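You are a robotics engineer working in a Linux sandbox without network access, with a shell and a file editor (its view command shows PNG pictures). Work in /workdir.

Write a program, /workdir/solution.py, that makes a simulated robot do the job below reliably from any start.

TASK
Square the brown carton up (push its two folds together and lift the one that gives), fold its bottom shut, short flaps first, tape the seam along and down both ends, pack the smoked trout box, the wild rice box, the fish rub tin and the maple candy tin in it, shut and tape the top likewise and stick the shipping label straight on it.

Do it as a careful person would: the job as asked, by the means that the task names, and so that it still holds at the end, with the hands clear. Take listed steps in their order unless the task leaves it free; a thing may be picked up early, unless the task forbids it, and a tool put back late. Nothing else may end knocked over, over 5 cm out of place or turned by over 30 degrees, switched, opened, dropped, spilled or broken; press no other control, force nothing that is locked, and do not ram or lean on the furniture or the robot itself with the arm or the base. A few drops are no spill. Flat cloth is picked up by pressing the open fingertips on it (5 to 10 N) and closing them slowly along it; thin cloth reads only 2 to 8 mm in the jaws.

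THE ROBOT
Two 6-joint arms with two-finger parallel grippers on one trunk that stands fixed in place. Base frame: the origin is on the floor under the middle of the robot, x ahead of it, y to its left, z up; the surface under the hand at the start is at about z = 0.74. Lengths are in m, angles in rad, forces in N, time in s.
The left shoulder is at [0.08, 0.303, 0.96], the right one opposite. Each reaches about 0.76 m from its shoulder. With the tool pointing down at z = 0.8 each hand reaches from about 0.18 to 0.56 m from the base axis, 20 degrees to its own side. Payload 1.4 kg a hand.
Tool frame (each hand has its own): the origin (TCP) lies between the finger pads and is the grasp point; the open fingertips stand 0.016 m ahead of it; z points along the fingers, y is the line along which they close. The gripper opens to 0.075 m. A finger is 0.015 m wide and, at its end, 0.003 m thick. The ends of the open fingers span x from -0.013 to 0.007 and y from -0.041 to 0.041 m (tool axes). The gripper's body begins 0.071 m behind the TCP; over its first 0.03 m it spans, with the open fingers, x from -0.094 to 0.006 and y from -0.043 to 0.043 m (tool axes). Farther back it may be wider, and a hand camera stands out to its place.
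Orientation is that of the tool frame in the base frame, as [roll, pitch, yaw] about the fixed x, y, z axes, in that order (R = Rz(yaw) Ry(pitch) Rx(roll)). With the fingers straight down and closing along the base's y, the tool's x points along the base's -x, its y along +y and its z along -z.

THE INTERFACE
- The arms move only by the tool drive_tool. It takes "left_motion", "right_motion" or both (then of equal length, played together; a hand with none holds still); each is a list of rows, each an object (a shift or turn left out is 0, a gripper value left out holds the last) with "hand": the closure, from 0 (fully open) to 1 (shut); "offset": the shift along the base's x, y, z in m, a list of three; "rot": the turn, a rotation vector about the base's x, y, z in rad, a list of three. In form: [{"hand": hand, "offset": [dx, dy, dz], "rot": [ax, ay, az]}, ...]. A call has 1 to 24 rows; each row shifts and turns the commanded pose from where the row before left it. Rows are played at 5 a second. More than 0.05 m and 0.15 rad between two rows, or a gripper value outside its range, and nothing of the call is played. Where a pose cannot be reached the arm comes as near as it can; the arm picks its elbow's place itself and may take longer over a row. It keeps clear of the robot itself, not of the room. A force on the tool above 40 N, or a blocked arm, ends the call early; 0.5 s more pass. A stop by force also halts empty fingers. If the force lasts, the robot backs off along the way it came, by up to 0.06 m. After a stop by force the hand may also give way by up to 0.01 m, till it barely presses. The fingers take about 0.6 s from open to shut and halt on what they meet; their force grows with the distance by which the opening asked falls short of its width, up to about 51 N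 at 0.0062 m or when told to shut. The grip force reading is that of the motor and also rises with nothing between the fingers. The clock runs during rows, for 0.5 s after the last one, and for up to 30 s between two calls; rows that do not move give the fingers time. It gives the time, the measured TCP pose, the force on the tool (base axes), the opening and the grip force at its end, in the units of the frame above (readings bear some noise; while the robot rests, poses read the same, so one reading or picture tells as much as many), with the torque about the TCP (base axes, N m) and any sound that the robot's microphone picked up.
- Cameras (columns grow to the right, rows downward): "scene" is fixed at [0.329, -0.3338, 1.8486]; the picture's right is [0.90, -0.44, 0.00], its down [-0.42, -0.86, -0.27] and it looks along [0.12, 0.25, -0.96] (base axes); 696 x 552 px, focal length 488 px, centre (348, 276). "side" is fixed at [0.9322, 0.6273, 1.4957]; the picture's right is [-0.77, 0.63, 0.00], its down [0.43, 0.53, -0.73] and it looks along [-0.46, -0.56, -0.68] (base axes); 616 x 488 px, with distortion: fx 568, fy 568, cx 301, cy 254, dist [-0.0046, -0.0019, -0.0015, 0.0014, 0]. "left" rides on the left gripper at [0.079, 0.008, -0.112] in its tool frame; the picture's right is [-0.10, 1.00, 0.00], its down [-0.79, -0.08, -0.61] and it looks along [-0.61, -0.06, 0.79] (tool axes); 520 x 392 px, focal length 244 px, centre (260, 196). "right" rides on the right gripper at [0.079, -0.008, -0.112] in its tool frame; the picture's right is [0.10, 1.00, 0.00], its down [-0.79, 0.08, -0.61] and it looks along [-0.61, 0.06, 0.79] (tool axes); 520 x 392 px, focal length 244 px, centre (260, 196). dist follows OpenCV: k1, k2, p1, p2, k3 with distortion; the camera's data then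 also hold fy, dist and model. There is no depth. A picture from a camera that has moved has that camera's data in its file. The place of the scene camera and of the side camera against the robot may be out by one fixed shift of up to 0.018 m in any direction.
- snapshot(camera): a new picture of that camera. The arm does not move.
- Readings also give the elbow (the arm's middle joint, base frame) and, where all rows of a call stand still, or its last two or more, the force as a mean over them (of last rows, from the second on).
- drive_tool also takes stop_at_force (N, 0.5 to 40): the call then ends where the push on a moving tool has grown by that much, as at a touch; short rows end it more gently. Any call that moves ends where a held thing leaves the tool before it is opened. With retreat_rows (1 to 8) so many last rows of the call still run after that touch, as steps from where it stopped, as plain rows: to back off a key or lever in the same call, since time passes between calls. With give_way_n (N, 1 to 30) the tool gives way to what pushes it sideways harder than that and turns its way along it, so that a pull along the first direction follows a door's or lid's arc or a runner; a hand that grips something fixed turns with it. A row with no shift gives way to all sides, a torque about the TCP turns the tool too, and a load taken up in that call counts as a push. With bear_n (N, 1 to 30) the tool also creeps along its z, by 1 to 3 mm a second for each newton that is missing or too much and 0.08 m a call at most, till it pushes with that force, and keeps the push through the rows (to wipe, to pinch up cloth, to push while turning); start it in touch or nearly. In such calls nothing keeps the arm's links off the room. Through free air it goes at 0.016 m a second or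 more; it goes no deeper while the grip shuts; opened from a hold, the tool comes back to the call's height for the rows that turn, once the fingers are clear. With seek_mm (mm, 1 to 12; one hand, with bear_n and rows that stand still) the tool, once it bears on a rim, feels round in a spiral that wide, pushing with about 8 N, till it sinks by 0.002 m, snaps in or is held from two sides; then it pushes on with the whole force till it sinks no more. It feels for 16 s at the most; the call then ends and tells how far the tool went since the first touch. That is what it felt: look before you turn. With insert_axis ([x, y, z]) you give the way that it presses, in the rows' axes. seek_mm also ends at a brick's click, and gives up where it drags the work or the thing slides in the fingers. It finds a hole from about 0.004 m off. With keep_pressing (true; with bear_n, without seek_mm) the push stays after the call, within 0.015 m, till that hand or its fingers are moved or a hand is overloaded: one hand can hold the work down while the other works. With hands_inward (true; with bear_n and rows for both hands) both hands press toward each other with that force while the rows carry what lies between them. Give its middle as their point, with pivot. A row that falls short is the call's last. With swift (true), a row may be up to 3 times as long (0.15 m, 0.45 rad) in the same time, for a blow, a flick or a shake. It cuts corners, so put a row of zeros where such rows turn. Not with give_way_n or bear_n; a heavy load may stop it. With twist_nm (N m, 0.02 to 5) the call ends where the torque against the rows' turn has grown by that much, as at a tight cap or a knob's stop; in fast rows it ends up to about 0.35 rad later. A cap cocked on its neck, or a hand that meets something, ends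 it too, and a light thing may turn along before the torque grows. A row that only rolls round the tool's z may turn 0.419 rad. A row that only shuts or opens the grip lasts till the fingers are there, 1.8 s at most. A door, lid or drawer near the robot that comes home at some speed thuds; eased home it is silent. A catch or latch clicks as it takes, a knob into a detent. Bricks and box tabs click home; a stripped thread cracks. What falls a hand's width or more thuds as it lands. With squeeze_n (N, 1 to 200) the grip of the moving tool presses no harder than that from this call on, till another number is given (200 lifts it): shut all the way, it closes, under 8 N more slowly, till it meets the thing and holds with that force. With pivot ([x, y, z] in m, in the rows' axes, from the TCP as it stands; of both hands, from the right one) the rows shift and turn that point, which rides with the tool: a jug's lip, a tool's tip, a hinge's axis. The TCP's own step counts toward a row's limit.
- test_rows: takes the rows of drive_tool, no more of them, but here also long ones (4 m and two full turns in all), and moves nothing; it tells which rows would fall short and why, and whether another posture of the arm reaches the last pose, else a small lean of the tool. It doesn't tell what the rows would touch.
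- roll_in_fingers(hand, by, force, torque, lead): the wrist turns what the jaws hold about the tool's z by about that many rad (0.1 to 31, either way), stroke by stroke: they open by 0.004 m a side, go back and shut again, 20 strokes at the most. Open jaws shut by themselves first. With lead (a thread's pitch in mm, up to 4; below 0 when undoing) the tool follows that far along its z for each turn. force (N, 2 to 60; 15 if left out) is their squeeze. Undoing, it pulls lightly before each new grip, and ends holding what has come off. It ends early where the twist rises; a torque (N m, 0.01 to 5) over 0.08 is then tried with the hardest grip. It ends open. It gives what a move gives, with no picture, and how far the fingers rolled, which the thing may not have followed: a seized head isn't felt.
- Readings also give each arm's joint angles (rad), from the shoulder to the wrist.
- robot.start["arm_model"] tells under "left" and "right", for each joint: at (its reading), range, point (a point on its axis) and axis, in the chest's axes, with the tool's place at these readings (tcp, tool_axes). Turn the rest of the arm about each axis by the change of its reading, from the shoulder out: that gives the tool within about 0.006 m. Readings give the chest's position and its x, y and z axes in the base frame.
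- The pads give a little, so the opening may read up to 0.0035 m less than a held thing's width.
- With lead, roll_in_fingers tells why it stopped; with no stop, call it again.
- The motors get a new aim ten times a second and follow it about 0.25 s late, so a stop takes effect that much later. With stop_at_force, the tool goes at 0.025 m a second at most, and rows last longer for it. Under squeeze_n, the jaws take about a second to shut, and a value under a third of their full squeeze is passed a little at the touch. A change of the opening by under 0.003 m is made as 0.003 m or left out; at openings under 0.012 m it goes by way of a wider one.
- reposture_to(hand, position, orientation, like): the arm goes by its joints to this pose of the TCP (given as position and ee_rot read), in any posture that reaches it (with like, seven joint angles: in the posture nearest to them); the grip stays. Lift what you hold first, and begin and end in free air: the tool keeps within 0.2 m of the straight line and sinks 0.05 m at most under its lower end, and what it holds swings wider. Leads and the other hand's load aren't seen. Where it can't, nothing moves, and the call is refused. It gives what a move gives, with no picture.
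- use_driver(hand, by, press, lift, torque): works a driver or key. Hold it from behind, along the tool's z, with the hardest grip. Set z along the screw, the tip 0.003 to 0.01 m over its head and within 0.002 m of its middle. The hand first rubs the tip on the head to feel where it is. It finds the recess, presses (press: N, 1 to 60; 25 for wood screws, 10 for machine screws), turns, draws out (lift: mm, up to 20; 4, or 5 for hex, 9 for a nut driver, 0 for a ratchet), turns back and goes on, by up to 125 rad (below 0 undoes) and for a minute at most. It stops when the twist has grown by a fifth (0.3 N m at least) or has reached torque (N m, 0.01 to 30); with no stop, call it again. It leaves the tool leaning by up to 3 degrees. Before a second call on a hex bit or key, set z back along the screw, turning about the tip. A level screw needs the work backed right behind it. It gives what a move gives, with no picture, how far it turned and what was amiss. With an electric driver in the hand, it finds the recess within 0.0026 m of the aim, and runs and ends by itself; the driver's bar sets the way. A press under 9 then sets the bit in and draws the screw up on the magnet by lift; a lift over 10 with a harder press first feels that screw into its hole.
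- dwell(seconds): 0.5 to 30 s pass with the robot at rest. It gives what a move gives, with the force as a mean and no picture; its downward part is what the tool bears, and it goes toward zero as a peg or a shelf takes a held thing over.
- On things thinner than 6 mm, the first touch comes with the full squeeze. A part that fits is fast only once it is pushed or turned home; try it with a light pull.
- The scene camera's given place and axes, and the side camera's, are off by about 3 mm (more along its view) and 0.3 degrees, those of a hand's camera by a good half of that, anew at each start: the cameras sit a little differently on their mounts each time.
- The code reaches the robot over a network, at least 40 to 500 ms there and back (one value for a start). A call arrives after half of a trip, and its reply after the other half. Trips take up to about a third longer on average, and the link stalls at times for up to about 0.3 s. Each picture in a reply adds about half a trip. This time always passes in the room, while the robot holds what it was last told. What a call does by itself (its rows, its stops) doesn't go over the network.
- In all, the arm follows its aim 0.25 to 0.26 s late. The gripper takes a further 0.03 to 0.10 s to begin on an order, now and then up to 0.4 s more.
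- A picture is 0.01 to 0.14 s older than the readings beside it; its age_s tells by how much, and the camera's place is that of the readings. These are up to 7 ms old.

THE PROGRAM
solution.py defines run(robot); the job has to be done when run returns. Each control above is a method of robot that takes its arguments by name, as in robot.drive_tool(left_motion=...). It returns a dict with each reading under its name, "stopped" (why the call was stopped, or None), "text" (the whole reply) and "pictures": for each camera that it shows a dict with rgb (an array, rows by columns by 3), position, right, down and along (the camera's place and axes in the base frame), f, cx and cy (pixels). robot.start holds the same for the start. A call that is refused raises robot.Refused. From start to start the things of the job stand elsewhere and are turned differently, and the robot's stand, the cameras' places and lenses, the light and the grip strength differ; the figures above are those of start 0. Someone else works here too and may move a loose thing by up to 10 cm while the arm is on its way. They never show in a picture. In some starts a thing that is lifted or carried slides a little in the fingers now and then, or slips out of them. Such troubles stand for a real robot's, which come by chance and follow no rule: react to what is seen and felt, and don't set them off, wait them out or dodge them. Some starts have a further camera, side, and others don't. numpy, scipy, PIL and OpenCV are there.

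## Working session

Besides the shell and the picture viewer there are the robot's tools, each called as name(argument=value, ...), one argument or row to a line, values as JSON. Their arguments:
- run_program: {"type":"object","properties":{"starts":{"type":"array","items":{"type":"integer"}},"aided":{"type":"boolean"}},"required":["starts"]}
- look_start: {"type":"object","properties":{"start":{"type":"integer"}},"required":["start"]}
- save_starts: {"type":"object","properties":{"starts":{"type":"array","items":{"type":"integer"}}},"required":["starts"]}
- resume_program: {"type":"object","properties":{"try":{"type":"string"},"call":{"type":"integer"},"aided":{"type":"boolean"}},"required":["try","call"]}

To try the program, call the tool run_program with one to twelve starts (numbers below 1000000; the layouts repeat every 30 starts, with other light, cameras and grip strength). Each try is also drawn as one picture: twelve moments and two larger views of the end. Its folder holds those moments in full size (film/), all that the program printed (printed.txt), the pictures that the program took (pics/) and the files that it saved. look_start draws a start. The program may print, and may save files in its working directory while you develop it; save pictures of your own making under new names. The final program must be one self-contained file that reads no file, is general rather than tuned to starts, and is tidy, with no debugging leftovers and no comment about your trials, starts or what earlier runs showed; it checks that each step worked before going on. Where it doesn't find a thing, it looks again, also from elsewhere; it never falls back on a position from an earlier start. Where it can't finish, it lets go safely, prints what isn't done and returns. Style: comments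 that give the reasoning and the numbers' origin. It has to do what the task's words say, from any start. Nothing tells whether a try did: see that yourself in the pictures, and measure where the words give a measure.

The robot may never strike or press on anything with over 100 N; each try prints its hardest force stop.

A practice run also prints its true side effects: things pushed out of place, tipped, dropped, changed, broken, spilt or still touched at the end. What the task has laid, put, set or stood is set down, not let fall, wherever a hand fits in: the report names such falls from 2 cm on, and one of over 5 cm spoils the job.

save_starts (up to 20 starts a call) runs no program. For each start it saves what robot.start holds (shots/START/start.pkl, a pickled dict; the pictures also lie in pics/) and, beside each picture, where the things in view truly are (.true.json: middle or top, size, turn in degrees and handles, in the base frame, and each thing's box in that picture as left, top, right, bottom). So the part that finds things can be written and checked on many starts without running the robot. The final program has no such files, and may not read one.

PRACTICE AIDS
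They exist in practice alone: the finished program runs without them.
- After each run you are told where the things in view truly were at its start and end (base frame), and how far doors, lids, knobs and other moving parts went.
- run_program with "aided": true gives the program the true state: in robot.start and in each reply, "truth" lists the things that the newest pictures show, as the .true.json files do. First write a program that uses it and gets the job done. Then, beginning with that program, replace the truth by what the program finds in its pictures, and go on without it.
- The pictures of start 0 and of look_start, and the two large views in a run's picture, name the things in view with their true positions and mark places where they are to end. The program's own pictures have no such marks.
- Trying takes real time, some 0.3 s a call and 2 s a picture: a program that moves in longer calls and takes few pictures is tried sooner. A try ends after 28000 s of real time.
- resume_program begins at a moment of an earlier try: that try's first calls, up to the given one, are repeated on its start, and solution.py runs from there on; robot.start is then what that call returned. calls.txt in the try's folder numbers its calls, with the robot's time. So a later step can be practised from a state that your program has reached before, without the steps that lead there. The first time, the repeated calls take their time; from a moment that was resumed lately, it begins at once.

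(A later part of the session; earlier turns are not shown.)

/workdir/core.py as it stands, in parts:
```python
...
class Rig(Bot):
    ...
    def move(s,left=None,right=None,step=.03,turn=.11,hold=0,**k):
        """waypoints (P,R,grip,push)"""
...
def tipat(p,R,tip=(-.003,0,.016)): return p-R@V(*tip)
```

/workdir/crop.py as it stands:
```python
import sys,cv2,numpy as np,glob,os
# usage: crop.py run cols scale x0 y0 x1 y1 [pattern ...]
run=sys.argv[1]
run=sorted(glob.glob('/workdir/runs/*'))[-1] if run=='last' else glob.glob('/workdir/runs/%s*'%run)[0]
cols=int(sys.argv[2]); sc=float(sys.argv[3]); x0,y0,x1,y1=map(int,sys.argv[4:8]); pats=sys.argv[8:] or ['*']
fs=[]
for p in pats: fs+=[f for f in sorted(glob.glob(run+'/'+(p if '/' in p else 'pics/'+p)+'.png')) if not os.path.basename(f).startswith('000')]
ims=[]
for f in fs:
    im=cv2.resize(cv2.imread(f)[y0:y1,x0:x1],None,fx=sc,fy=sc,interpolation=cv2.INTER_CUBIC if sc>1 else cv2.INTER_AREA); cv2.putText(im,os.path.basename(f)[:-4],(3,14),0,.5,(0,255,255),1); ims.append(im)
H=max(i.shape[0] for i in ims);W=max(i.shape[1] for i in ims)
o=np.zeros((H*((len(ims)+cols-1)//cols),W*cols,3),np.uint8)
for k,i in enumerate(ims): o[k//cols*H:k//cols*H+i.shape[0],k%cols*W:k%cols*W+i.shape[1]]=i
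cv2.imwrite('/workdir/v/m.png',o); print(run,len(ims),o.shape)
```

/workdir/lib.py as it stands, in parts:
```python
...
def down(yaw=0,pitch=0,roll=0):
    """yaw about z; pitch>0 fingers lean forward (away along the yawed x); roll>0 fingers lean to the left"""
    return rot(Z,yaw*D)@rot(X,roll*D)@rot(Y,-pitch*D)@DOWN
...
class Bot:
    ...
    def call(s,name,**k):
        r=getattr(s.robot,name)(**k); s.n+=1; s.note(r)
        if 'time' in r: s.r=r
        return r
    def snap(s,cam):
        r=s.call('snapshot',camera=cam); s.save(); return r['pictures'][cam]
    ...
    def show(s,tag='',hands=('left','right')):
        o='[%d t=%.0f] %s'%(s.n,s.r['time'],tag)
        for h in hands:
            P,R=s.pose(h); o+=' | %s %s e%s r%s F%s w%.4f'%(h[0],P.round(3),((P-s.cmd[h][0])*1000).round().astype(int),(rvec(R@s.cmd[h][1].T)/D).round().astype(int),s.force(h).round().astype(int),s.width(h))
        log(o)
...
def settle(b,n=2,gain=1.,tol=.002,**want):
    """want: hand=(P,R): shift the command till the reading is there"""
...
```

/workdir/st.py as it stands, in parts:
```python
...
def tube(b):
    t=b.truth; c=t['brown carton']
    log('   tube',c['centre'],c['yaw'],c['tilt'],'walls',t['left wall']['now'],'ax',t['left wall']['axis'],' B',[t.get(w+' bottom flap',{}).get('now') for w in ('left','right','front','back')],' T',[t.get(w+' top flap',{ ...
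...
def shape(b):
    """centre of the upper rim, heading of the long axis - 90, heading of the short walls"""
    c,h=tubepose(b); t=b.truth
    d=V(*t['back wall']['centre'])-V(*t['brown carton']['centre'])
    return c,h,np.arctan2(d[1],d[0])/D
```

```bash
cd /workdir; ./last 170 | sed 's/ax \[[^]]*\]//; s/  T \[.*//'
```

```text
/workdir/runs/032_start0
[50 t=82] open | l [0.419 0.175 0.982] e[-1  5  1] r[2 0 0] F[ 4 -1  4] w0.0026 | r [ 0.409 -0.042  0.992] e[-2  0 -5] r[-1  1  0] F[3 2 2] w0.0545
   tube [0.338, 0.045, 0.876] -89.0 90 walls 86.8   B [-11.3, 1.2, -0.0, -0.3]
[51 t=84] 15 | l [0.418 0.176 0.982] e[-1  6  1] r[2 0 0] F[2 1 4] w0.0026 | r [ 0.412 -0.033  0.995] e[ 1 -5 -2] r[-1  0  0] F[-1 -3  0] w0.0548
   tube [0.34, 0.047, 0.877] -88.0 90 walls 86.5   B [-10.3, 7.1, -0.0, -0.3]
[52 t=85] 30 | l [0.418 0.178 0.982] e[-1  8  0] r[2 0 0] F[3 1 4] w0.0026 | r [ 0.412 -0.024  0.997] e[ 1 -9  3] r[-2 -1  0] F[6 0 6] w0.0551
   tube [0.341, 0.049, 0.878] -88.0 90 walls 86.1   B [-9.5, 15.3, -0.0, -0.3]
[53 t=86] 45 | l [0.418 0.178 0.982] e[-1  8  0] r[2 0 0] F[2 1 4] w0.0026 | r [ 0.416 -0.012  0.989] e[ 4 -7  2] r[-1 -2  0] F[ 4 -1  5] w0.0548
   tube [0.342, 0.049, 0.877] -87.0 90 walls 85.2   B [-9.9, 36.9, -0.0, -0.7]
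[55 t=88] 60 | l [0.418 0.177 0.982] e[-2  7  1] r[2 0 0] F[2 0 3] w0.0026 | r [ 0.413 -0.004  0.973] e[ 2 -8 -2] r[-2  0 -1] F[ 1 -3  7] w0.0548
   tube [0.34, 0.049, 0.875] -88.0 90 walls 85.9   B [-11.8, 55.3, -0.0, -1.9]
[56 t=89] 75 | l [0.418 0.177 0.982] e[-2  7  1] r[1 0 0] F[3 0 2] w0.0026 | r [ 0.412 -0.001  0.959] e[  0 -11  -3] r[-3  0 -1] F[ 1 -2  8] w0.0548
   tube [0.34, 0.05, 0.871] -88.0 90 walls 86.3   B [-13.6, 67.7, -0.0, -3.1]
[57 t=90] 90 | l [0.419 0.178 0.982] e[-1  8  1] r[2 0 0] F[3 0 4] w0.0026 | r [0.412 0.002 0.95 ] e[  1 -11   3] r[-2  0 -1] F[-1 -2 12] w0.0545
   tube [0.341, 0.05, 0.871] -88.0 90 walls 87.1   B [-13.3, 79.6, -0.0, -3.7]
   tube [0.34, 0.05, 0.872] -89.0 90 walls 87.2   B [-13.2, 41.0, -0.0, -2.4]
   tube [0.338, 0.05, 0.871] -90.0 90 walls 88.0   B [-13.5, 92.7, -0.0, -2.4]
   tube [0.337, 0.05, 0.871] -90.0 90 walls 88.0   B [-13.5, 95.0, -0.0, -2.4]
   tube [0.338, 0.05, 0.872] -89.0 90 walls 87.5   B [-13.4, 56.2, -0.0, -2.4]
   tube [0.338, 0.05, 0.872] -89.0 90 walls 87.5   B [-13.4, 56.2, -0.0, -2.3]
[64 t=133] 135 | l [0.418 0.174 0.983] e[-1  4  1] r[ 1  0 -1] F[ 1 -1  0] w0.0026 | r [ 0.405 -0.008  0.9  ] e[ -6 -10  -1] r[-2  2  0] F[-3 -1  3] w0.0542
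   tube [0.337, 0.046, 0.872] -90.0 90 walls 87.2   B [-14.7, 137.2, 0.0, -2.3]
   tube [0.336, 0.042, 0.884] -90.0 90 walls 87.6   B [-8.3, 74.2, 0.1, -2.3]
   tube [0.336, 0.042, 0.884] -90.0 90 walls 87.6   B [-8.3, 74.1, 0.1, -2.3]
```

```bash
cd /workdir
cat > fl.py <<'E'
from st import *
class Flap:
    def __init__(s,c,h,name,hand,t=0,pitch=20):
        """name: left/right (short), near/far (long); t: shift along the hinge towards the hand's own side"""
        s.hand=hand; sd=SIDE[hand]
        s.u=hv(h+{'left':-90,'right':90,'near':0,'far':180}[name]); short=name in SIDE
        s.m=c-s.u*(.11 if short else .0805)+(-Z*.003 if short else hv(h+90)*sd*t)
        s.R=down(h if short else h-90*sd,pitch); s.axis=np.cross(Z,s.u); s.M=.33 if short else .45
    def pinch(s,g,up=0,th=0,r=.063):
        Q=rot(s.axis,th*D); return (s.m+Q@Z*r+Z*up,Q@s.R,g,O)
    def push(s,th,lean,w=.055,r=.058,F=None,up=0):
        Q=rot(s.axis,th*D); R=rot(s.axis,-lean*D)@s.R; n=Q@s.u
        tip=V(0,-np.sign(R[:,1]@s.u)*w/2,.016)
        if F is None: F=min(th,39)/39*s.M/r
        return (tipat(s.m+Q@Z*r-n*.003+Z*up,R,tip),R,1-w/.075,n*F)
def slean(th): return np.interp(th,(0,20,50,100,125),(5,10,20,20,10))
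def foldshort(b,f,dbg=False):
    hd=f.hand
    b.move(**{hd:[f.push(0,5)]})
    for ths in ((15,30,45),(60,75,90),(105,120)):
        b.move(**{hd:[f.push(t,slean(t)) for t in ths]},step=.012); b.show(ths[-1]); tube(b)
    b.move(**{hd:[f.push(t,slean(t),F=0) for t in (100,80,60)]+[f.push(60,20,F=0,up=.075)]},step=.02); tube(b)
E
cat > solution.py <<'E'
import sys; sys.path.insert(0,'/workdir')
from fl import *
def run(robot):
  try:
    b=Rig(robot,'/workdir/runs/030_start0/state_049.pkl')
    h=-1; c=V(.4175,.044,.9215)
    L=Flap(c,h,'left','left'); R=Flap(c,h,'right','right')
    b.move(right=[R.pinch(1,th=-6)])
    foldshort(b,L); b.snap('side')
    c,h,_=shape(b); log(c,h)
    N=Flap(c,h,'near','left',.06,25)
    b.move(left=[N.pinch(.4,.06)],step=.04); b.settle('left'); b.move(left=[N.pinch(.4)]); b.move(left=[N.pinch(1)]); b.show('pinch'); tube(b)
    foldshort(b,R); b.snap('side')
    c,h,_=shape(b); log(c,h)
    F=Flap(c,h,'far','right',.06,25)
    b.move(right=[F.push(0,-15,F=0,up=.07)],step=.04); b.settle('right'); b.move(right=[F.push(-4,-15,F=0)])
    for th in (10,20,30,45,60,75,90):
        b.move(right=[F.push(th,np.interp(th,(0,60),(-15,0)))],step=.012); b.show(th); tube(b)
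        if th in (30,90): b.snap('side')
    for th in (0,10,20,30,45,60,75,90):
        b.move(left=[N.push(th,np.interp(th,(0,40,90),(5,12,0)),w=.042)],step=.012); b.show(th); tube(b)
    b.snap('side')
  except Exception:
    import traceback; log(traceback.format_exc()[-300:])
E
```

```text
(no output)
```

resume_program(
  try="030_start0",
  call=49,
  aided=true,
)

```text
start 0: the program ran to its end; ended at 135 s after 36 calls; force stops 0; side effects: post carton left bottom is still touched; post carton back bottom is still touched; post carton front bottom is still touched; picture: runs/033_start0/film.png
truly, at the start (base frame, m): brown carton middle [0.484, 0.089, 0.742], turned -100.0 degrees; smoked trout box middle [0.32, 0.256, 0.754], turned 103.0 degrees; brown carton inside top [0.441, 0.097, 0.823], turned -100.0 degrees; wild rice box middle [0.38, 0.427, 0.758], turned 137.0 degrees; fish rub tin middle [0.491, 0.428, 0.759], turned 173.0 degrees; maple candy tin middle [0.535, 0.306, 0.759], turned -6.0 degrees; shipping label middle [0.385, -0.496, 0.815], turned -65.0 degrees; brown carton back bottom flap middle [0.366, -0.052, 0.751], turned to 0.0 degrees (shut 90.0, open 0.0); brown carton back wall middle [0.456, -0.068, 0.751], turned to 178.0 degrees (shut 90.0, open 0.0); brown carton front bottom flap middle [0.395, 0.105, 0.742], turned to 0.0 degrees (shut 90.0, open 0.0); brown carton left bottom flap middle [0.404, 0.134, 0.748], turned to 0.0 degrees (shut 90.0, open 0.0); brown carton left wall middle [0.49, 0.119, 0.748], turned to 2.0 degrees (shut 90.0, open 0.0); brown carton back top flap middle [0.546, -0.084, 0.751], turned to 0.0 degrees (shut 90.0, open 0.0); brown carton front top flap middle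 [0.574, 0.073, 0.742], turned to 0.0 degrees (shut 90.0, open 0.0); brown carton left top flap middle [0.576, 0.104, 0.748], turned to 0.0 degrees (shut 90.0, open 0.0); blue tape gun middle [0.51, -0.295, 0.769], turned -8.0 degrees
truly, at the end (base frame, m): brown carton middle [0.338, 0.051, 0.871], turned -94.0 degrees; smoked trout box middle [0.32, 0.256, 0.754], turned 103.0 degrees; brown carton inside top [0.421, 0.045, 0.914], turned -94.0 degrees; wild rice box middle [0.38, 0.427, 0.758], turned 137.0 degrees; fish rub tin middle [0.491, 0.428, 0.759], turned 173.0 degrees; maple candy tin middle [0.535, 0.306, 0.759], turned -6.0 degrees; shipping label middle [0.385, -0.496, 0.815], turned -65.0 degrees; brown carton back bottom flap middle [0.497, 0.042, 0.959], turned to 9.1 degrees (shut 90.0, open 0.0); brown carton front bottom flap middle [0.343, 0.051, 0.963], turned to 4.4 degrees (shut 90.0, open 0.0); brown carton left bottom flap middle [0.427, 0.118, 0.915], turned to 91.9 degrees (shut 90.0, open 0.0); brown carton right bottom flap middle [0.415, -0.027, 0.932], turned to 68.3 degrees (shut 90.0, open 0.0); brown carton left wall middle [0.428, 0.158, 0.87], turned to 90.8 degrees (shut 90.0, open 0.0); brown carton back wall middle [0.502, 0.042, 0.868], turned to 89.2 degrees (shut 90.0, open 0.0); brown carton right wall middle [0.412, -0.065, 0.87], turned to 90.8 degrees (shut 90.0, open 0.0); brown carton front top flap middle [0.335, 0.052, 0.78], turned to -2.6 degrees (shut 90.0, open 0.0); brown carton left top flap middle [0.427, 0.158, 0.782], turned to 0.0 degrees (shut 90.0, open 0.0)
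truly, parts that move: brown carton back bottom flap turns from 90 (shut) to 0 (open) degrees: 0 at the start, -1.2 to 9.1 on the way, 9.1 at the end; brown carton back wall turns from 90 (shut) to 0 (open) degrees: 178 at the start, 87 to 178 on the way, 89.2 at the end; brown carton front bottom flap turns from 90 (shut) to 0 (open) degrees: 0 at the start, -2.4 to 6 on the way, 4.4 at the end; brown carton left bottom flap turns from 90 (shut) to 0 (open) degrees: 0 at the start, 0 to 123.1 on the way, 91.9 at the end; brown carton left wall turns from 90 (shut) to 0 (open) degrees: 2 at the start, 2 to 93 on the way, 90.8 at the end; brown carton back top flap turns from 90 (shut) to 0 (open) degrees: 0 at the start, 0 to 16.2 on the way, 16.2 at the end; brown carton front top flap turns from 90 (shut) to 0 (open) degrees: 0 at the start, -2.6 to 1.8 on the way, -2.6 at the end; brown carton left top flap turns from 90 (shut) to 0 (open) degrees: 0 at the start, 0 to 0 on the way, 0 at the end
```

```bash
cd /workdir; ./last 170 | sed 's/ax \[[^]]*\]//; s/  T \[.*//'; python3 crop.py last 3 1.5 130 40 460 380 '*side'
```

```text
/workdir/runs/033_start0
[52 t=85] 45 | l [0.414 0.093 0.983] e[ 1 -1 -2] r[ 1  0 -1] F[4 2 4] w0.0548 | r [ 0.416 -0.077  0.982] e[ 1 -5  1] r[ 0  0 -1] F[4 2 3] w0.0026
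   tube [0.332, 0.042, 0.871] -89.0 90 walls 88.2   B [45.1, -4.9, -0.0, -0.3]
[53 t=87] 90 | l [0.415 0.078 0.94 ] e[ 2  3 -6] r[1 0 0] F[ 2 -1  5] w0.0545 | r [ 0.416 -0.077  0.982] e[ 0 -4  1] r[ 0  0 -1] F[3 1 3] w0.0026
   tube [0.332, 0.042, 0.871] -89.0 90 walls 88.6   B [91.1, -5.2, -0.0, -0.3]
[54 t=89] 120 | l [0.411 0.089 0.906] e[-1 10 -6] r[2 1 0] F[-2  0  4] w0.0545 | r [ 0.416 -0.074  0.982] e[ 1 -1  1] r[1 0 0] F[3 2 1] w0.0026
   tube [0.33, 0.046, 0.872] -87.0 90 walls 87.9   B [123.1, -6.3, 0.5, -0.3]
   tube [0.33, 0.046, 0.871] -87.0 90 walls 87.9   B [64.2, -6.1, 0.5, -0.3]
[0.4115 0.0465 0.9225] 2.3111314527614013
[59 t=99] pinch | l [0.328 0.102 0.985] e[-1 -1 -1] r[0 0 0] F[2 0 1] w0.0026 | r [ 0.416 -0.074  0.982] e[ 1 -2  1] r[0 0 0] F[3 1 3] w0.0026
   tube [0.331, 0.046, 0.872] -88.0 90 walls 88.6   B [64.2, -6.1, -2.4, -0.4]
[61 t=102] 45 | l [0.327 0.102 0.985] e[-1 -1 -1] r[0 0 0] F[2 0 0] w0.0026 | r [ 0.407 -0.004  0.985] e[-4  1  0] r[0 0 0] F[2 0 6] w0.0557
   tube [0.33, 0.046, 0.871] -88.0 90 walls 93.0   B [64.1, 40.1, -2.3, -1.2]
[62 t=104] 90 | l [0.327 0.102 0.985] e[-1 -1 -1] r[0 0 0] F[ 1 -1  1] w0.0026 | r [0.408 0.012 0.939] e[-4 -1 -6] r[-1  1  0] F[-1  0  4] w0.0551
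   tube [0.33, 0.046, 0.871] -87.0 90 walls 92.0   B [64.1, 95.6, -2.3, -1.2]
[63 t=106] 120 | l [0.327 0.102 0.985] e[-2 -1 -1] r[0 0 0] F[ 3 -1  1] w0.0026 | r [ 0.411 -0.002  0.907] e[ -1 -12  -5] r[-2  1  0] F[-3 -2  4] w0.0551
   tube [0.329, 0.046, 0.871] -88.0 90 walls 86.9   B [64.1, 129.5, -2.0, -1.2]
   tube [0.329, 0.046, 0.871] -88.0 90 walls 87.6   B [64.1, 68.0, -2.0, -1.2]
[0.411  0.045  0.9215] 2.045408488887233
[68 t=116] 10 | l [0.324 0.102 0.985] e[-5 -1 -1] r[ 0  1 -1] F[ 1 -1  3] w0.0026 | r [ 0.46  -0.016  0.986] e[ 3  4 -1] r[ 1 -1  0] F[6 2 2] w0.0557
   tube [0.324, 0.045, 0.871] -89.0 90 walls 88.6   B [64.1, 68.1, -1.0, 3.1]
[69 t=117] 20 | l [0.319 0.102 0.984] e[-10  -1  -1] r[ 0  2 -1] F[-2  2  2] w0.0026 | r [ 0.446 -0.015  0.989] e[-1  6  2] r[1 0 0] F[-1 -3 -1] w0.0557
   tube [0.318, 0.045, 0.871] -90.0 89 walls 89.7   B [64.1, 68.2, 1.0, 6.1]
[70 t=118] 30 | l [0.315 0.103 0.984] e[-14   0  -1] r[ 0  3 -2] F[-1  0  2] w0.0026 | r [ 0.437 -0.018  0.988] e[-1  3  4] r[1 0 0] F[5 0 4] w0.0560
   tube [0.311, 0.045, 0.871] -90.0 89 walls 89.7   B [64.1, 68.2, 1.7, 6.1]
[72 t=120] 45 | l [0.312 0.103 0.984] e[-16   0  -1] r[ 0  3 -2] F[0 0 2] w0.0026 | r [ 0.433 -0.018  0.987] e[7 3 9] r[ 1 -2  0] F[ 6 -1  8] w0.0560
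   tube [0.307, 0.045, 0.871] -90.0 90 walls 89.7   B [64.1, 68.2, 1.9, 6.1]
[73 t=121] 60 | l [0.312 0.103 0.984] e[-16   0  -1] r[ 0  3 -2] F[0 0 2] w0.0026 | r [ 0.433 -0.018  0.986] e[16  4 19] r[ 1 -5 -1] F[ 2 -1 10] w0.0560
   tube [0.307, 0.045, 0.871] -90.0 90 walls 89.7   B [64.1, 68.2, 1.9, 6.1]
[74 t=123] 75 | l [0.313 0.103 0.985] e[-15   0  -1] r[ 0  3 -2] F[1 2 2] w0.0026 | r [ 0.436 -0.017  0.984] e[24  5 30] r[ 3 -8 -1] F[ 4 -2 14] w0.0560
   tube [0.308, 0.045, 0.871] -90.0 90 walls 89.7   B [64.1, 68.2, 1.5, 6.1]
[75 t=124] 90 | l [0.318 0.102 0.985] e[-11  -1  -1] r[ 0  2 -2] F[ 2 -1  1] w0.0026 | r [ 0.445 -0.016  0.981] e[36  6 42] r[  4 -11  -1] F[ 3 -4 16] w0.0557
   tube [0.315, 0.044, 0.871] -90.0 90 walls 90.0   B [64.0, 68.0, -0.2, 5.4]
[77 t=126] 0 | l [0.34  0.11  0.996] e[-6 -1 -1] r[ 0  1 -1] F[ 2 -2  0] w0.0418 | r [ 0.445 -0.016  0.98 ] e[37  6 41] r[  4 -12  -1] F[ 2 -3 14] w0.0560
   tube [0.314, 0.045, 0.873] -90.0 91 walls 89.5   B [64.0, 68.0, 2.3, 5.5]
[78 t=127] 10 | l [0.347 0.109 0.995] e[-8 -2 -2] r[ 0  2 -1] F[-7  1 -1] w0.0418 | r [ 0.448 -0.016  0.98 ] e[40  6 41] r[  4 -12  -2] F[ 1 -4 13] w0.0560
   tube [0.318, 0.045, 0.873] -90.0 91 walls 89.7   B [64.0, 68.0, 5.1, 6.0]
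[79 t=128] 20 | l [0.354 0.11  0.995] e[-10  -1  -1] r[0 3 0] F[-6  0  3] w0.0420 | r [ 0.454 -0.015  0.978] e[46  6 39] r[  4 -13  -2] F[ 4 -3 12] w0.0560
   tube [0.324, 0.046, 0.872] -91.0 91 walls 89.7   B [64.0, 68.0, 5.2, 6.1]
[80 t=130] 30 | l [0.359 0.111 0.992] e[-14  -1  -1] r[0 3 0] F[-9 -2  5] w0.0423 | r [ 0.459 -0.015  0.977] e[51  7 38] r[  4 -14  -2] F[ 4 -2 12] w0.0563
   tube [0.329, 0.046, 0.871] -91.0 91 walls 89.7   B [64.0, 68.0, 5.2, 6.1]
[81 t=131] 45 | l [0.365 0.115 0.98 ] e[-20   3  -3] r[1 5 0] F[-9 -2  6] w0.0423 | r [ 0.462 -0.015  0.976] e[54  6 37] r[  4 -15  -3] F[ 5 -2 11] w0.0563
   tube [0.334, 0.052, 0.871] -93.0 91 walls 89.7   B [64.1, 68.0, 5.2, 6.1]
[82 t=132] 60 | l [0.365 0.117 0.962] e[-31   4  -9] r[ 1  8 -1] F[-6  0  4] w0.0423 | r [ 0.463 -0.015  0.976] e[54  6 37] r[  4 -15  -3] F[ 5 -1 12] w0.0563
   tube [0.335, 0.052, 0.871] -93.0 91 walls 89.7   B [64.1, 68.0, 5.2, 6.1]
[83 t=133] 75 | l [0.366 0.117 0.956] e[-38   4  -1] r[ 1  8 -1] F[-10   2  10] w0.0423 | r [ 0.463 -0.015  0.976] e[54  6 37] r[  4 -15  -3] F[ 5  0 10] w0.0563
   tube [0.335, 0.052, 0.871] -93.0 91 walls 89.8   B [66.9, 68.1, 6.0, 6.4]
[84 t=134] 90 | l [0.366 0.116 0.936] e[-41   3  -4] r[ 1 10 -1] F[-10   1   5] w0.0423 | r [ 0.462 -0.016  0.976] e[54  6 37] r[  4 -15  -3] F[ 5 -1 11] w0.0563
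   tube [0.338, 0.051, 0.871] -94.0 91 walls 90.9   B [91.9, 68.3, 4.4, 9.1]
/workdir/runs/033_start0 5 (1020, 1485, 3)
```

```bash
cd /workdir; cat > solution.py <<'E'
import sys; sys.path.insert(0,'/workdir')
from fl import *
def run(robot):
  try:
    b=Rig(robot,'/workdir/runs/033_start0/state_063.pkl')
    h=1; c=V(.412,.045,.9215)
    f=Flap(c,h,'right','right')
    def out(): b.move(right=[f.push(t,slean(t),F=0) for t in (110,90,70,55)],step=.02); tube(b)
    def inn(): b.move(right=[f.push(t,slean(t)) for t in (75,90,105,120)],step=.02); tube(b)
    for T in (10,20,30):
        b.call('dwell',seconds=T); tube(b); out(); log('held',T); inn()
    for th,ln in ((135,0),(150,-12),(165,-20)):
        b.move(right=[f.push(th,ln,r=.06)],step=.012); b.show(th); tube(b)
    b.move(right=[f.push(150,-12,F=0),f.push(135,0,F=0)]); out()
    b.call('dwell',seconds=20); tube(b)
  except Exception:
    import traceback; log(traceback.format_exc()[-300:])
E
```

```text
(no output)
```

resume_program(
  try="033_start0",
  call=63,
  aided=true,
)

```text
start 0: the program ran to its end; ended at 184 s after 11 calls; force stops 0; side effects: post carton right bottom is still touched; post carton front bottom is still touched; picture: runs/034_start0/film.png
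truly, at the start (base frame, m): brown carton middle [0.484, 0.089, 0.742], turned -100.0 degrees; smoked trout box middle [0.32, 0.256, 0.754], turned 103.0 degrees; brown carton inside top [0.441, 0.097, 0.823], turned -100.0 degrees; wild rice box middle [0.38, 0.427, 0.758], turned 137.0 degrees; fish rub tin middle [0.491, 0.428, 0.759], turned 173.0 degrees; maple candy tin middle [0.535, 0.306, 0.759], turned -6.0 degrees; shipping label middle [0.385, -0.496, 0.815], turned -65.0 degrees; brown carton back bottom flap middle [0.366, -0.052, 0.751], turned to 0.0 degrees (shut 90.0, open 0.0); brown carton back wall middle [0.456, -0.068, 0.751], turned to 178.0 degrees (shut 90.0, open 0.0); brown carton front bottom flap middle [0.395, 0.105, 0.742], turned to 0.0 degrees (shut 90.0, open 0.0); brown carton left bottom flap middle [0.404, 0.134, 0.748], turned to 0.0 degrees (shut 90.0, open 0.0); brown carton left wall middle [0.49, 0.119, 0.748], turned to 2.0 degrees (shut 90.0, open 0.0); brown carton back top flap middle [0.546, -0.084, 0.751], turned to 0.0 degrees (shut 90.0, open 0.0); brown carton front top flap middle [0.574, 0.073, 0.742], turned to 0.0 degrees (shut 90.0, open 0.0); brown carton left top flap middle [0.576, 0.104, 0.748], turned to 0.0 degrees (shut 90.0, open 0.0); blue tape gun middle [0.51, -0.295, 0.769], turned -8.0 degrees
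truly, at the end (base frame, m): brown carton middle [0.328, 0.045, 0.871], turned -88.0 degrees; smoked trout box middle [0.32, 0.256, 0.754], turned 103.0 degrees; brown carton inside top [0.41, 0.048, 0.916], turned -88.0 degrees; wild rice box middle [0.38, 0.427, 0.758], turned 137.0 degrees; fish rub tin middle [0.491, 0.428, 0.759], turned 173.0 degrees; maple candy tin middle [0.535, 0.306, 0.759], turned -6.0 degrees; shipping label middle [0.385, -0.496, 0.815], turned -65.0 degrees; brown carton right bottom flap middle [0.414, -0.041, 0.888], turned to 136.9 degrees (shut 90.0, open 0.0); brown carton front bottom flap middle [0.327, 0.045, 0.963], turned to -2.1 degrees (shut 90.0, open 0.0); brown carton right wall middle [0.414, -0.069, 0.871], turned to 86.5 degrees (shut 90.0, open 0.0); brown carton left bottom flap middle [0.406, 0.118, 0.936], turned to 64.0 degrees (shut 90.0, open 0.0); brown carton back wall middle [0.492, 0.041, 0.871], turned to 93.5 degrees (shut 90.0, open 0.0); brown carton back bottom flap middle [0.493, 0.041, 0.963], turned to -1.1 degrees (shut 90.0, open 0.0); brown carton right top flap middle [0.413, -0.069, 0.784], turned to -0.0 degrees (shut 90.0, open 0.0); brown carton front top flap middle [0.329, 0.045, 0.78], turned to 1.0 degrees (shut 90.0, open 0.0); brown carton left wall middle [0.407, 0.155, 0.871], turned to 86.5 degrees (shut 90.0, open 0.0)
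truly, parts that move: brown carton back bottom flap turns from 90 (shut) to 0 (open) degrees: 0 at the start, -1.2 to 0 on the way, -1.1 at the end; brown carton back wall turns from 90 (shut) to 0 (open) degrees: 178 at the start, 87 to 178 on the way, 93.5 at the end; brown carton front bottom flap turns from 90 (shut) to 0 (open) degrees: 0 at the start, -2.4 to 0.5 on the way, -2.1 at the end; brown carton left bottom flap turns from 90 (shut) to 0 (open) degrees: 0 at the start, 0 to 123.1 on the way, 64 at the end; brown carton left wall turns from 90 (shut) to 0 (open) degrees: 2 at the start, 2 to 93 on the way, 86.5 at the end; brown carton back top flap turns from 90 (shut) to 0 (open) degrees: 0 at the start, 0 to 0.7 on the way, 0.7 at the end; brown carton front top flap turns from 90 (shut) to 0 (open) degrees: 0 at the start, 0 to 1.8 on the way, 1 at the end; brown carton left top flap turns from 90 (shut) to 0 (open) degrees: 0 at the start, 0 to 0 on the way, 0 at the end
```

```bash
cd /workdir; ./last 170 | sed 's/ax \[[^]]*\]//; s/  T \[.*//'
```

```text
/workdir/runs/034_start0
   tube [0.329, 0.045, 0.871] -88.0 90 walls 86.9   B [64.1, 129.5, -2.0, -1.1]
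   tube [0.329, 0.045, 0.871] -88.0 90 walls 87.5   B [64.1, 78.0, -2.0, -1.1]
held 10
   tube [0.329, 0.045, 0.871] -88.0 90 walls 86.5   B [64.1, 136.0, -2.0, -1.1]
   tube [0.329, 0.045, 0.871] -88.0 90 walls 86.6   B [64.0, 136.0, -2.0, -1.1]
   tube [0.329, 0.045, 0.871] -88.0 90 walls 87.6   B [64.0, 82.4, -2.1, -1.1]
held 20
   tube [0.329, 0.045, 0.871] -88.0 90 walls 86.5   B [64.0, 136.8, -2.1, -1.1]
   tube [0.328, 0.045, 0.871] -88.0 90 walls 86.5   B [64.0, 136.8, -2.1, -1.1]
   tube [0.329, 0.045, 0.871] -88.0 90 walls 87.6   B [64.0, 82.9, -2.2, -1.1]
held 30
   tube [0.328, 0.045, 0.871] -88.0 90 walls 86.5   B [64.0, 136.9, -2.1, -1.1]
[73 t=183] 135 | l [0.326 0.102 0.985] e[-2 -1 -1] r[0 0 0] F[0 0 0] w0.0026 | r [ 0.399 -0.008  0.9  ] e[ -9 -15   7] r[-2  2  0] F[-1  0  4] w0.0551
   tube [0.328, 0.045, 0.871] -88.0 90 walls 86.5   B [64.0, 136.8, -2.1, -1.1]
  >> ['right hand out of reach, approached as far as the arm can: row 2 (row 2: the arm would meet the other arm; short by 0.007 m and 0.105 rad)']
  STOP None
ve(right=[f.push(th,ln,r=.06)],step=.012); b.show(th); tube(b)
    ~~~~~~^^^^^^^^^^^^^^^^^^^^^^^^^^^^^^^^^^^^^^^
  File "/workdir/core.py", line 52, in move
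    if not k.get('stop_at_force'): raise Exception('stopped')
                                   ^^^^^^^^^^^^^^^^^^^^^^^^^^
Exception: stopped
```

```bash
cd /workdir
python3 - <<'E'
s=open('fl.py').read()
i=s.index('def foldshort')
s=s[:i]+'''def foldshort(b,f,dbg=False):
    hd=f.hand
    b.move(**{hd:[f.push(0,5)]})
    b.move(**{hd:[f.push(t,slean(t)) for t in (15,30,45,60,75,90,105,120,130)]},step=.012); b.call('dwell',seconds=7); b.show(); tube(b)
    b.move(**{hd:[f.push(t,slean(t),F=0) for t in (115,100,80,65)]+[f.push(65,20,F=0,up=.075)]},step=.02); tube(b)
'''
open('fl.py','w').write(s)
s=open('runs/033_start0/solution.py').read() if __import__('os').path.exists('runs/033_start0/solution.py') else None
print(s is None)
E
cat > solution.py <<'E'
import sys; sys.path.insert(0,'/workdir')
from fl import *
def run(robot):
  try:
    b=Rig(robot,'/workdir/runs/030_start0/state_049.pkl')
    h=-1; c=V(.4175,.044,.9215)
    L=Flap(c,h,'left','left'); R=Flap(c,h,'right','right')
    b.move(right=[R.pinch(1,th=-6)])
    foldshort(b,L)
    c,h,_=shape(b)
    N=Flap(c,h,'near','left',.06,25)
    b.move(left=[N.pinch(.4,.06)],step=.04); b.settle('left'); b.move(left=[N.pinch(.4)]); b.move(left=[N.pinch(1)])
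    foldshort(b,R); b.snap('side')
    c,h,_=shape(b)
    F=Flap(c,h,'far','right',.06,25)
    b.move(right=[F.push(0,-15,F=0,up=.07)],step=.04); b.settle('right'); b.move(right=[F.push(-4,-15,F=0)])
    for th in (10,20,30,45,60,75,90):
        b.move(right=[F.push(th,np.interp(th,(0,60),(-15,0)))],step=.012); b.show(th); tube(b)
        if th in (30,90): b.snap('side')
        if th>=60 and b.truth['back bottom flap']['now']<35: return
    for th in (0,15,30,45,60,75,90):
        b.move(left=[N.push(th,np.interp(th,(0,40,90),(5,12,0)),w=.042)],step=.012); b.show(th); tube(b)
    b.snap('side')
  except Exception:
    import traceback; log(traceback.format_exc()[-300:])
E
```

```text
False
```

resume_program(
  try="030_start0",
  call=49,
  aided=true,
)

```text
start 0: the program ran to its end; ended at 134 s after 21 calls; force stops 0; side effects: post carton back bottom is still touched; post carton front bottom is still touched; picture: runs/035_start0/film.png
truly, at the start (base frame, m): brown carton middle [0.484, 0.089, 0.742], turned -100.0 degrees; smoked trout box middle [0.32, 0.256, 0.754], turned 103.0 degrees; brown carton inside top [0.441, 0.097, 0.823], turned -100.0 degrees; wild rice box middle [0.38, 0.427, 0.758], turned 137.0 degrees; fish rub tin middle [0.491, 0.428, 0.759], turned 173.0 degrees; maple candy tin middle [0.535, 0.306, 0.759], turned -6.0 degrees; shipping label middle [0.385, -0.496, 0.815], turned -65.0 degrees; brown carton back bottom flap middle [0.366, -0.052, 0.751], turned to 0.0 degrees (shut 90.0, open 0.0); brown carton back wall middle [0.456, -0.068, 0.751], turned to 178.0 degrees (shut 90.0, open 0.0); brown carton front bottom flap middle [0.395, 0.105, 0.742], turned to 0.0 degrees (shut 90.0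, open 0.0); brown carton left bottom flap middle [0.404, 0.134, 0.748], turned to 0.0 degrees (shut 90.0, open 0.0); brown carton left wall middle [0.49, 0.119, 0.748], turned to 2.0 degrees (shut 90.0, open 0.0); brown carton back top flap middle [0.546, -0.084, 0.751], turned to 0.0 degrees (shut 90.0, open 0.0); brown carton front top flap middle [0.574, 0.073, 0.742], turned to 0.0 degrees (shut 90.0, open 0.0); brown carton left top flap middle [0.576, 0.104, 0.748], turned to 0.0 degrees (shut 90.0, open 0.0); blue tape gun middle [0.51, -0.295, 0.769], turned -8.0 degrees
truly, at the end (base frame, m): brown carton middle [0.306, 0.045, 0.87], turned -90.0 degrees; smoked trout box middle [0.32, 0.256, 0.754], turned 103.0 degrees; wild rice box middle [0.38, 0.427, 0.758], turned 137.0 degrees; fish rub tin middle [0.491, 0.428, 0.759], turned 173.0 degrees; maple candy tin middle [0.535, 0.306, 0.759], turned -6.0 degrees; shipping label middle [0.385, -0.496, 0.815], turned -65.0 degrees; brown carton front bottom flap middle [0.307, 0.045, 0.962], turned to 2.3 degrees (shut 90.0, open 0.0); brown carton back bottom flap middle [0.461, 0.043, 0.962], turned to 10.4 degrees (shut 90.0, open 0.0); brown carton right bottom flap middle [0.387, -0.028, 0.925], turned to 78.9 degrees (shut 90.0, open 0.0); brown carton left bottom flap middle [0.387, 0.117, 0.929], turned to 74.4 degrees (shut 90.0, open 0.0); brown carton back wall middle [0.469, 0.043, 0.871], turned to 90.6 degrees (shut 90.0, open 0.0); brown carton right wall middle [0.387, -0.068, 0.871], turned to 89.4 degrees (shut 90.0, open 0.0); brown carton left wall middle [0.388, 0.156, 0.871], turned to 89.4 degrees (shut 90.0, open 0.0); brown carton right top flap middle [0.388, -0.068, 0.783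], turned to -0.0 degrees (shut 90.0, open 0.0); brown carton back top flap middle [0.47, 0.043, 0.78], turned to 0.2 degrees (shut 90.0, open 0.0); brown carton front top flap middle [0.314, 0.045, 0.78], turned to 10.2 degrees (shut 90.0, open 0.0)
truly, parts that move: brown carton back bottom flap turns from 90 (shut) to 0 (open) degrees: 0 at the start, -0.6 to 11.1 on the way, 10.4 at the end; brown carton back wall turns from 90 (shut) to 0 (open) degrees: 178 at the start, 90.6 to 178 on the way, 90.6 at the end; brown carton front bottom flap turns from 90 (shut) to 0 (open) degrees: 0 at the start, -2.1 to 2.3 on the way, 2.3 at the end; brown carton left bottom flap turns from 90 (shut) to 0 (open) degrees: 0 at the start, 0 to 124.7 on the way, 74.4 at the end; brown carton left wall turns from 90 (shut) to 0 (open) degrees: 2 at the start, 2 to 89.4 on the way, 89.4 at the end; brown carton back top flap turns from 90 (shut) to 0 (open) degrees: 0 at the start, 0 to 0.7 on the way, 0.2 at the end; brown carton front top flap turns from 90 (shut) to 0 (open) degrees: 0 at the start, 0 to 10.2 on the way, 10.2 at the end; brown carton left top flap turns from 90 (shut) to 0 (open) degrees: 0 at the start, 0 to 0 on the way, 0 at the end
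```

```bash
cd /workdir; ./last 170 | sed 's/ax \[[^]]*\]//; s/  T \[.*//'; python3 crop.py last 3 1.5 130 40 460 380 '*side'
```

```text
/workdir/runs/035_start0
[53 t=95]  | l [0.411 0.091 0.905] e[-2  8  2] r[1 1 0] F[0 0 8] w0.0542 | r [ 0.417 -0.074  0.982] e[ 1 -1  1] r[0 0 0] F[3 1 2] w0.0026
   tube [0.33, 0.045, 0.871] -87.0 90 walls 88.3   B [124.7, -6.3, -0.2, -0.4]
   tube [0.33, 0.045, 0.871] -87.0 90 walls 88.3   B [74.5, -6.2, -0.1, -0.4]
[60 t=118]  | l [0.328 0.102 0.986] e[-1 -1  1] r[ 0  0 -1] F[ 0  0 -1] w0.0026 | r [ 0.41  -0.005  0.906] e[ -1 -10   3] r[-1  0  0] F[ 0 -1  8] w0.0551
   tube [0.33, 0.046, 0.871] -88.0 90 walls 87.1   B [74.4, 131.8, -2.1, -0.6]
   tube [0.33, 0.046, 0.871] -88.0 90 walls 87.6   B [74.4, 78.9, -2.1, -0.6]
[65 t=128] 10 | l [0.325 0.102 0.987] e[-3 -1  1] r[-1  1 -1] F[ 2 -1  2] w0.0026 | r [ 0.458 -0.019  0.988] e[1 1 0] r[0 0 0] F[4 1 1] w0.0557
   tube [0.326, 0.045, 0.871] -89.0 90 walls 88.4   B [74.4, 79.1, -0.8, 4.9]
[66 t=130] 20 | l [0.322 0.102 0.987] e[-7 -1  1] r[-1  1 -1] F[0 0 2] w0.0026 | r [ 0.446 -0.018  0.987] e[-2  2  1] r[0 0 0] F[ 2 -2  2] w0.0557
   tube [0.321, 0.045, 0.871] -89.0 89 walls 89.2   B [74.4, 79.2, 0.0, 9.5]
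[67 t=131] 30 | l [0.318 0.103 0.986] e[-10   0   1] r[ 0  2 -1] F[ 1 -1  0] w0.0026 | r [ 0.437 -0.019  0.987] e[-2  2  3] r[0 0 0] F[-2 -3  0] w0.0560
   tube [0.316, 0.045, 0.871] -90.0 90 walls 89.4   B [74.4, 79.2, 0.6, 11.1]
[69 t=132] 45 | l [0.312 0.102 0.986] e[-16   0   0] r[ 0  3 -2] F[-1  0  0] w0.0026 | r [ 0.429 -0.02   0.98 ] e[2 1 3] r[ 0 -1  0] F[7 0 6] w0.0560
   tube [0.308, 0.045, 0.87] -90.0 90 walls 89.4   B [74.4, 79.2, 1.9, 11.1]
[70 t=134] 60 | l [0.311 0.103 0.986] e[-17   0   0] r[ 0  4 -2] F[0 0 2] w0.0026 | r [ 0.431 -0.02   0.968] e[12  1  0] r[-1 -3  0] F[6 1 6] w0.0560
   tube [0.306, 0.045, 0.87] -90.0 90 walls 89.4   B [74.4, 78.9, 2.3, 10.4]
/workdir/runs/035_start0 2 (510, 1485, 3)
```

```bash
cd /workdir; python3 - <<'E'
s=open('fl.py').read()
s=s.replace("(15,30,45,60,75,90,105,120,130)]},step=.012)","(15,30,45,60,75,90,105,120)]+[f.push(135,5,r=.062,F=8)]},step=.012)")
s=s.replace("(115,100,80,65)]+[f.push(65,20","(120,100,80,70)]+[f.push(70,20")
open('fl.py','w').write(s)
s=open('solution.py').read()
s=s.replace("b.show(th); tube(b)\n        if th in (30,90)","b.show(th); tube(b)\n        if th in (45,90)").replace("for th in (10,20,30,45,60,75,90):","for th in (15,30,45,60,75,90):")
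open('solution.py','w').write(s)
E
```

```text
(no output)
```

resume_program(
  try="030_start0",
  call=49,
  aided=true,
)

```text
start 0: the program ran to its end; ended at 134 s after 20 calls; force stops 0; side effects: post carton back bottom is still touched; post carton front bottom is still touched; picture: runs/036_start0/film.png
truly, at the start (base frame, m): brown carton middle [0.484, 0.089, 0.742], turned -100.0 degrees; smoked trout box middle [0.32, 0.256, 0.754], turned 103.0 degrees; brown carton inside top [0.441, 0.097, 0.823], turned -100.0 degrees; wild rice box middle [0.38, 0.427, 0.758], turned 137.0 degrees; fish rub tin middle [0.491, 0.428, 0.759], turned 173.0 degrees; maple candy tin middle [0.535, 0.306, 0.759], turned -6.0 degrees; shipping label middle [0.385, -0.496, 0.815], turned -65.0 degrees; brown carton back bottom flap middle [0.366, -0.052, 0.751], turned to 0.0 degrees (shut 90.0, open 0.0); brown carton back wall middle [0.456, -0.068, 0.751], turned to 178.0 degrees (shut 90.0, open 0.0); brown carton front bottom flap middle [0.395, 0.105, 0.742], turned to 0.0 degrees (shut 90.0, open 0.0); brown carton left bottom flap middle [0.404, 0.134, 0.748], turned to 0.0 degrees (shut 90.0, open 0.0); brown carton left wall middle [0.49, 0.119, 0.748], turned to 2.0 degrees (shut 90.0, open 0.0); brown carton back top flap middle [0.546, -0.084, 0.751], turned to 0.0 degrees (shut 90.0, open 0.0); brown carton front top flap middle [0.574, 0.073, 0.742], turned to 0.0 degrees (shut 90.0, open 0.0); brown carton left top flap middle [0.576, 0.104, 0.748], turned to 0.0 degrees (shut 90.0, open 0.0); blue tape gun middle [0.51, -0.295, 0.769], turned -8.0 degrees
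truly, at the end (base frame, m): brown carton middle [0.307, 0.045, 0.87], turned -91.0 degrees; smoked trout box middle [0.32, 0.256, 0.754], turned 103.0 degrees; wild rice box middle [0.38, 0.427, 0.758], turned 137.0 degrees; fish rub tin middle [0.491, 0.428, 0.759], turned 173.0 degrees; maple candy tin middle [0.535, 0.306, 0.759], turned -6.0 degrees; shipping label middle [0.385, -0.496, 0.815], turned -65.0 degrees; brown carton front bottom flap middle [0.308, 0.045, 0.962], turned to 2.1 degrees (shut 90.0, open 0.0); brown carton back bottom flap middle [0.462, 0.038, 0.962], turned to 11.3 degrees (shut 90.0, open 0.0); brown carton right bottom flap middle [0.389, -0.03, 0.921], turned to 85.7 degrees (shut 90.0, open 0.0); brown carton left bottom flap middle [0.389, 0.113, 0.924], turned to 81.1 degrees (shut 90.0, open 0.0); brown carton back wall middle [0.471, 0.038, 0.871], turned to 91.8 degrees (shut 90.0, open 0.0); brown carton right wall middle [0.388, -0.071, 0.871], turned to 88.2 degrees (shut 90.0, open 0.0); brown carton left wall middle [0.391, 0.153, 0.871], turned to 88.2 degrees (shut 90.0, open 0.0); brown carton right top flap middle [0.388, -0.071, 0.783], turned to -0.0 degrees (shut 90.0, open 0.0); brown carton back top flap middle [0.472, 0.038, 0.78], turned to -0.3 degrees (shut 90.0, open 0.0); brown carton front top flap middle [0.315, 0.044, 0.78], turned to 10.4 degrees (shut 90.0, open 0.0)
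truly, parts that move: brown carton back bottom flap turns from 90 (shut) to 0 (open) degrees: 0 at the start, -0.4 to 13 on the way, 11.3 at the end; brown carton back wall turns from 90 (shut) to 0 (open) degrees: 178 at the start, 90.4 to 178 on the way, 91.8 at the end; brown carton front bottom flap turns from 90 (shut) to 0 (open) degrees: 0 at the start, -2.3 to 2.1 on the way, 2.1 at the end; brown carton left bottom flap turns from 90 (shut) to 0 (open) degrees: 0 at the start, 0 to 135.6 on the way, 81.1 at the end; brown carton left wall turns from 90 (shut) to 0 (open) degrees: 2 at the start, 2 to 89.6 on the way, 88.2 at the end; brown carton back top flap turns from 90 (shut) to 0 (open) degrees: 0 at the start, -0.3 to 0.7 on the way, -0.3 at the end; brown carton front top flap turns from 90 (shut) to 0 (open) degrees: 0 at the start, 0 to 10.4 on the way, 10.4 at the end; brown carton left top flap turns from 90 (shut) to 0 (open) degrees: 0 at the start, 0 to 0 on the way, 0 at the end
```

```bash
cd /workdir; ./last 170 | sed 's/ax \[[^]]*\]//; s/  T \[.*//'; python3 crop.py last 3 1.5 130 40 460 380 '*side'
```

```text
/workdir/runs/036_start0
[53 t=96]  | l [0.408 0.101 0.901] e[-5 19  7] r[3 2 0] F[ 0  0 11] w0.0542 | r [ 0.416 -0.074  0.982] e[ 1 -2  1] r[0 0 0] F[4 2 1] w0.0026
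   tube [0.33, 0.045, 0.871] -88.0 90 walls 89.2   B [135.6, -6.2, -0.5, -0.4]
   tube [0.33, 0.045, 0.871] -88.0 90 walls 89.0   B [81.3, -6.1, -0.1, -0.4]
[60 t=119]  | l [0.328 0.102 0.986] e[-1 -1  0] r[ 0  0 -1] F[1 0 0] w0.0026 | r [ 0.405 -0.014  0.9  ] e[ -6 -21   6] r[-3  2  0] F[-1 -2 10] w0.0551
   tube [0.33, 0.045, 0.871] -89.0 90 walls 87.4   B [81.2, 142.6, -2.2, -0.4]
   tube [0.33, 0.044, 0.871] -89.0 90 walls 87.6   B [81.2, 85.7, -2.3, -0.4]
[65 t=130] 15 | l [0.324 0.102 0.986] e[-5 -1  1] r[-1  1 -1] F[ 1 -1  2] w0.0026 | r [ 0.452 -0.022  0.987] e[ 0  1 -1] r[0 0 0] F[6 0 2] w0.0557
   tube [0.324, 0.044, 0.871] -89.0 90 walls 88.0   B [81.2, 85.9, -1.0, 8.0]
[66 t=131] 30 | l [0.321 0.102 0.986] e[-7 -1  0] r[ 0  1 -1] F[0 0 2] w0.0026 | r [ 0.44  -0.023  0.986] e[1 0 1] r[0 0 0] F[ 4 -1  6] w0.0560
   tube [0.32, 0.044, 0.871] -90.0 90 walls 88.2   B [81.2, 85.9, -0.4, 11.8]
[67 t=132] 45 | l [0.315 0.104 0.986] e[-14   0   0] r[ 0  3 -2] F[ 0 -1  0] w0.0026 | r [ 0.43  -0.024  0.98 ] e[ 3 -1  2] r[ 0 -1  0] F[ 0 -3  2] w0.0560
   tube [0.31, 0.044, 0.87] -90.0 90 walls 88.2   B [81.2, 85.8, 1.5, 13.0]
[69 t=134] 60 | l [0.313 0.104 0.986] e[-16   0   0] r[ 0  3 -2] F[0 0 3] w0.0026 | r [ 0.431 -0.024  0.97 ] e[13 -1  2] r[-1 -3  0] F[3 0 5] w0.0560
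   tube [0.307, 0.045, 0.87] -91.0 90 walls 88.2   B [81.1, 85.7, 2.1, 11.3]
/workdir/runs/036_start0 2 (510, 1485, 3)
```

```bash
cd /workdir; python3 - <<'E'
s=open('fl.py').read()
i=s.index('def foldshort')
s=s[:i]+'''def foldshort(b,f,dbg=False):
    hd=f.hand
    b.move(**{hd:[f.push(0,5,r=.064)]})
    P,R,g,F=f.push(138,5,r=.064,F=5)
    b.move(**{hd:[f.push(t,slean(t),r=.064,F=min(t/10,4.5)) for t in (15,30,45,60,75,90,105,120)]+[(P,R,g,F-Z*7)]},step=.012); b.call('dwell',seconds=6); b.show(); tube(b)
    b.move(**{hd:[f.push(t,slean(t),F=0) for t in (120,100,80,70)]+[f.push(70,20,F=0,up=.075)]},step=.02); tube(b)
'''
open('fl.py','w').write(s)
s=open('solution.py').read()
s=s.replace("""        b.move(right=[F.push(th,np.interp(th,(0,60),(-15,0)))],step=.012)""","""        P,Q,g,N_=F.push(th,np.interp(th,(0,60),(-15,0)))
        b.move(right=[(P+hv(h+90)*.008,Q,g,N_)],left=[(None,None,None,-N_*V(1,1,0)*np.interp(th,(15,60),(.8,.2)))],step=.012)""")
open('solution.py','w').write(s)
E
```

```text
(no output)
```

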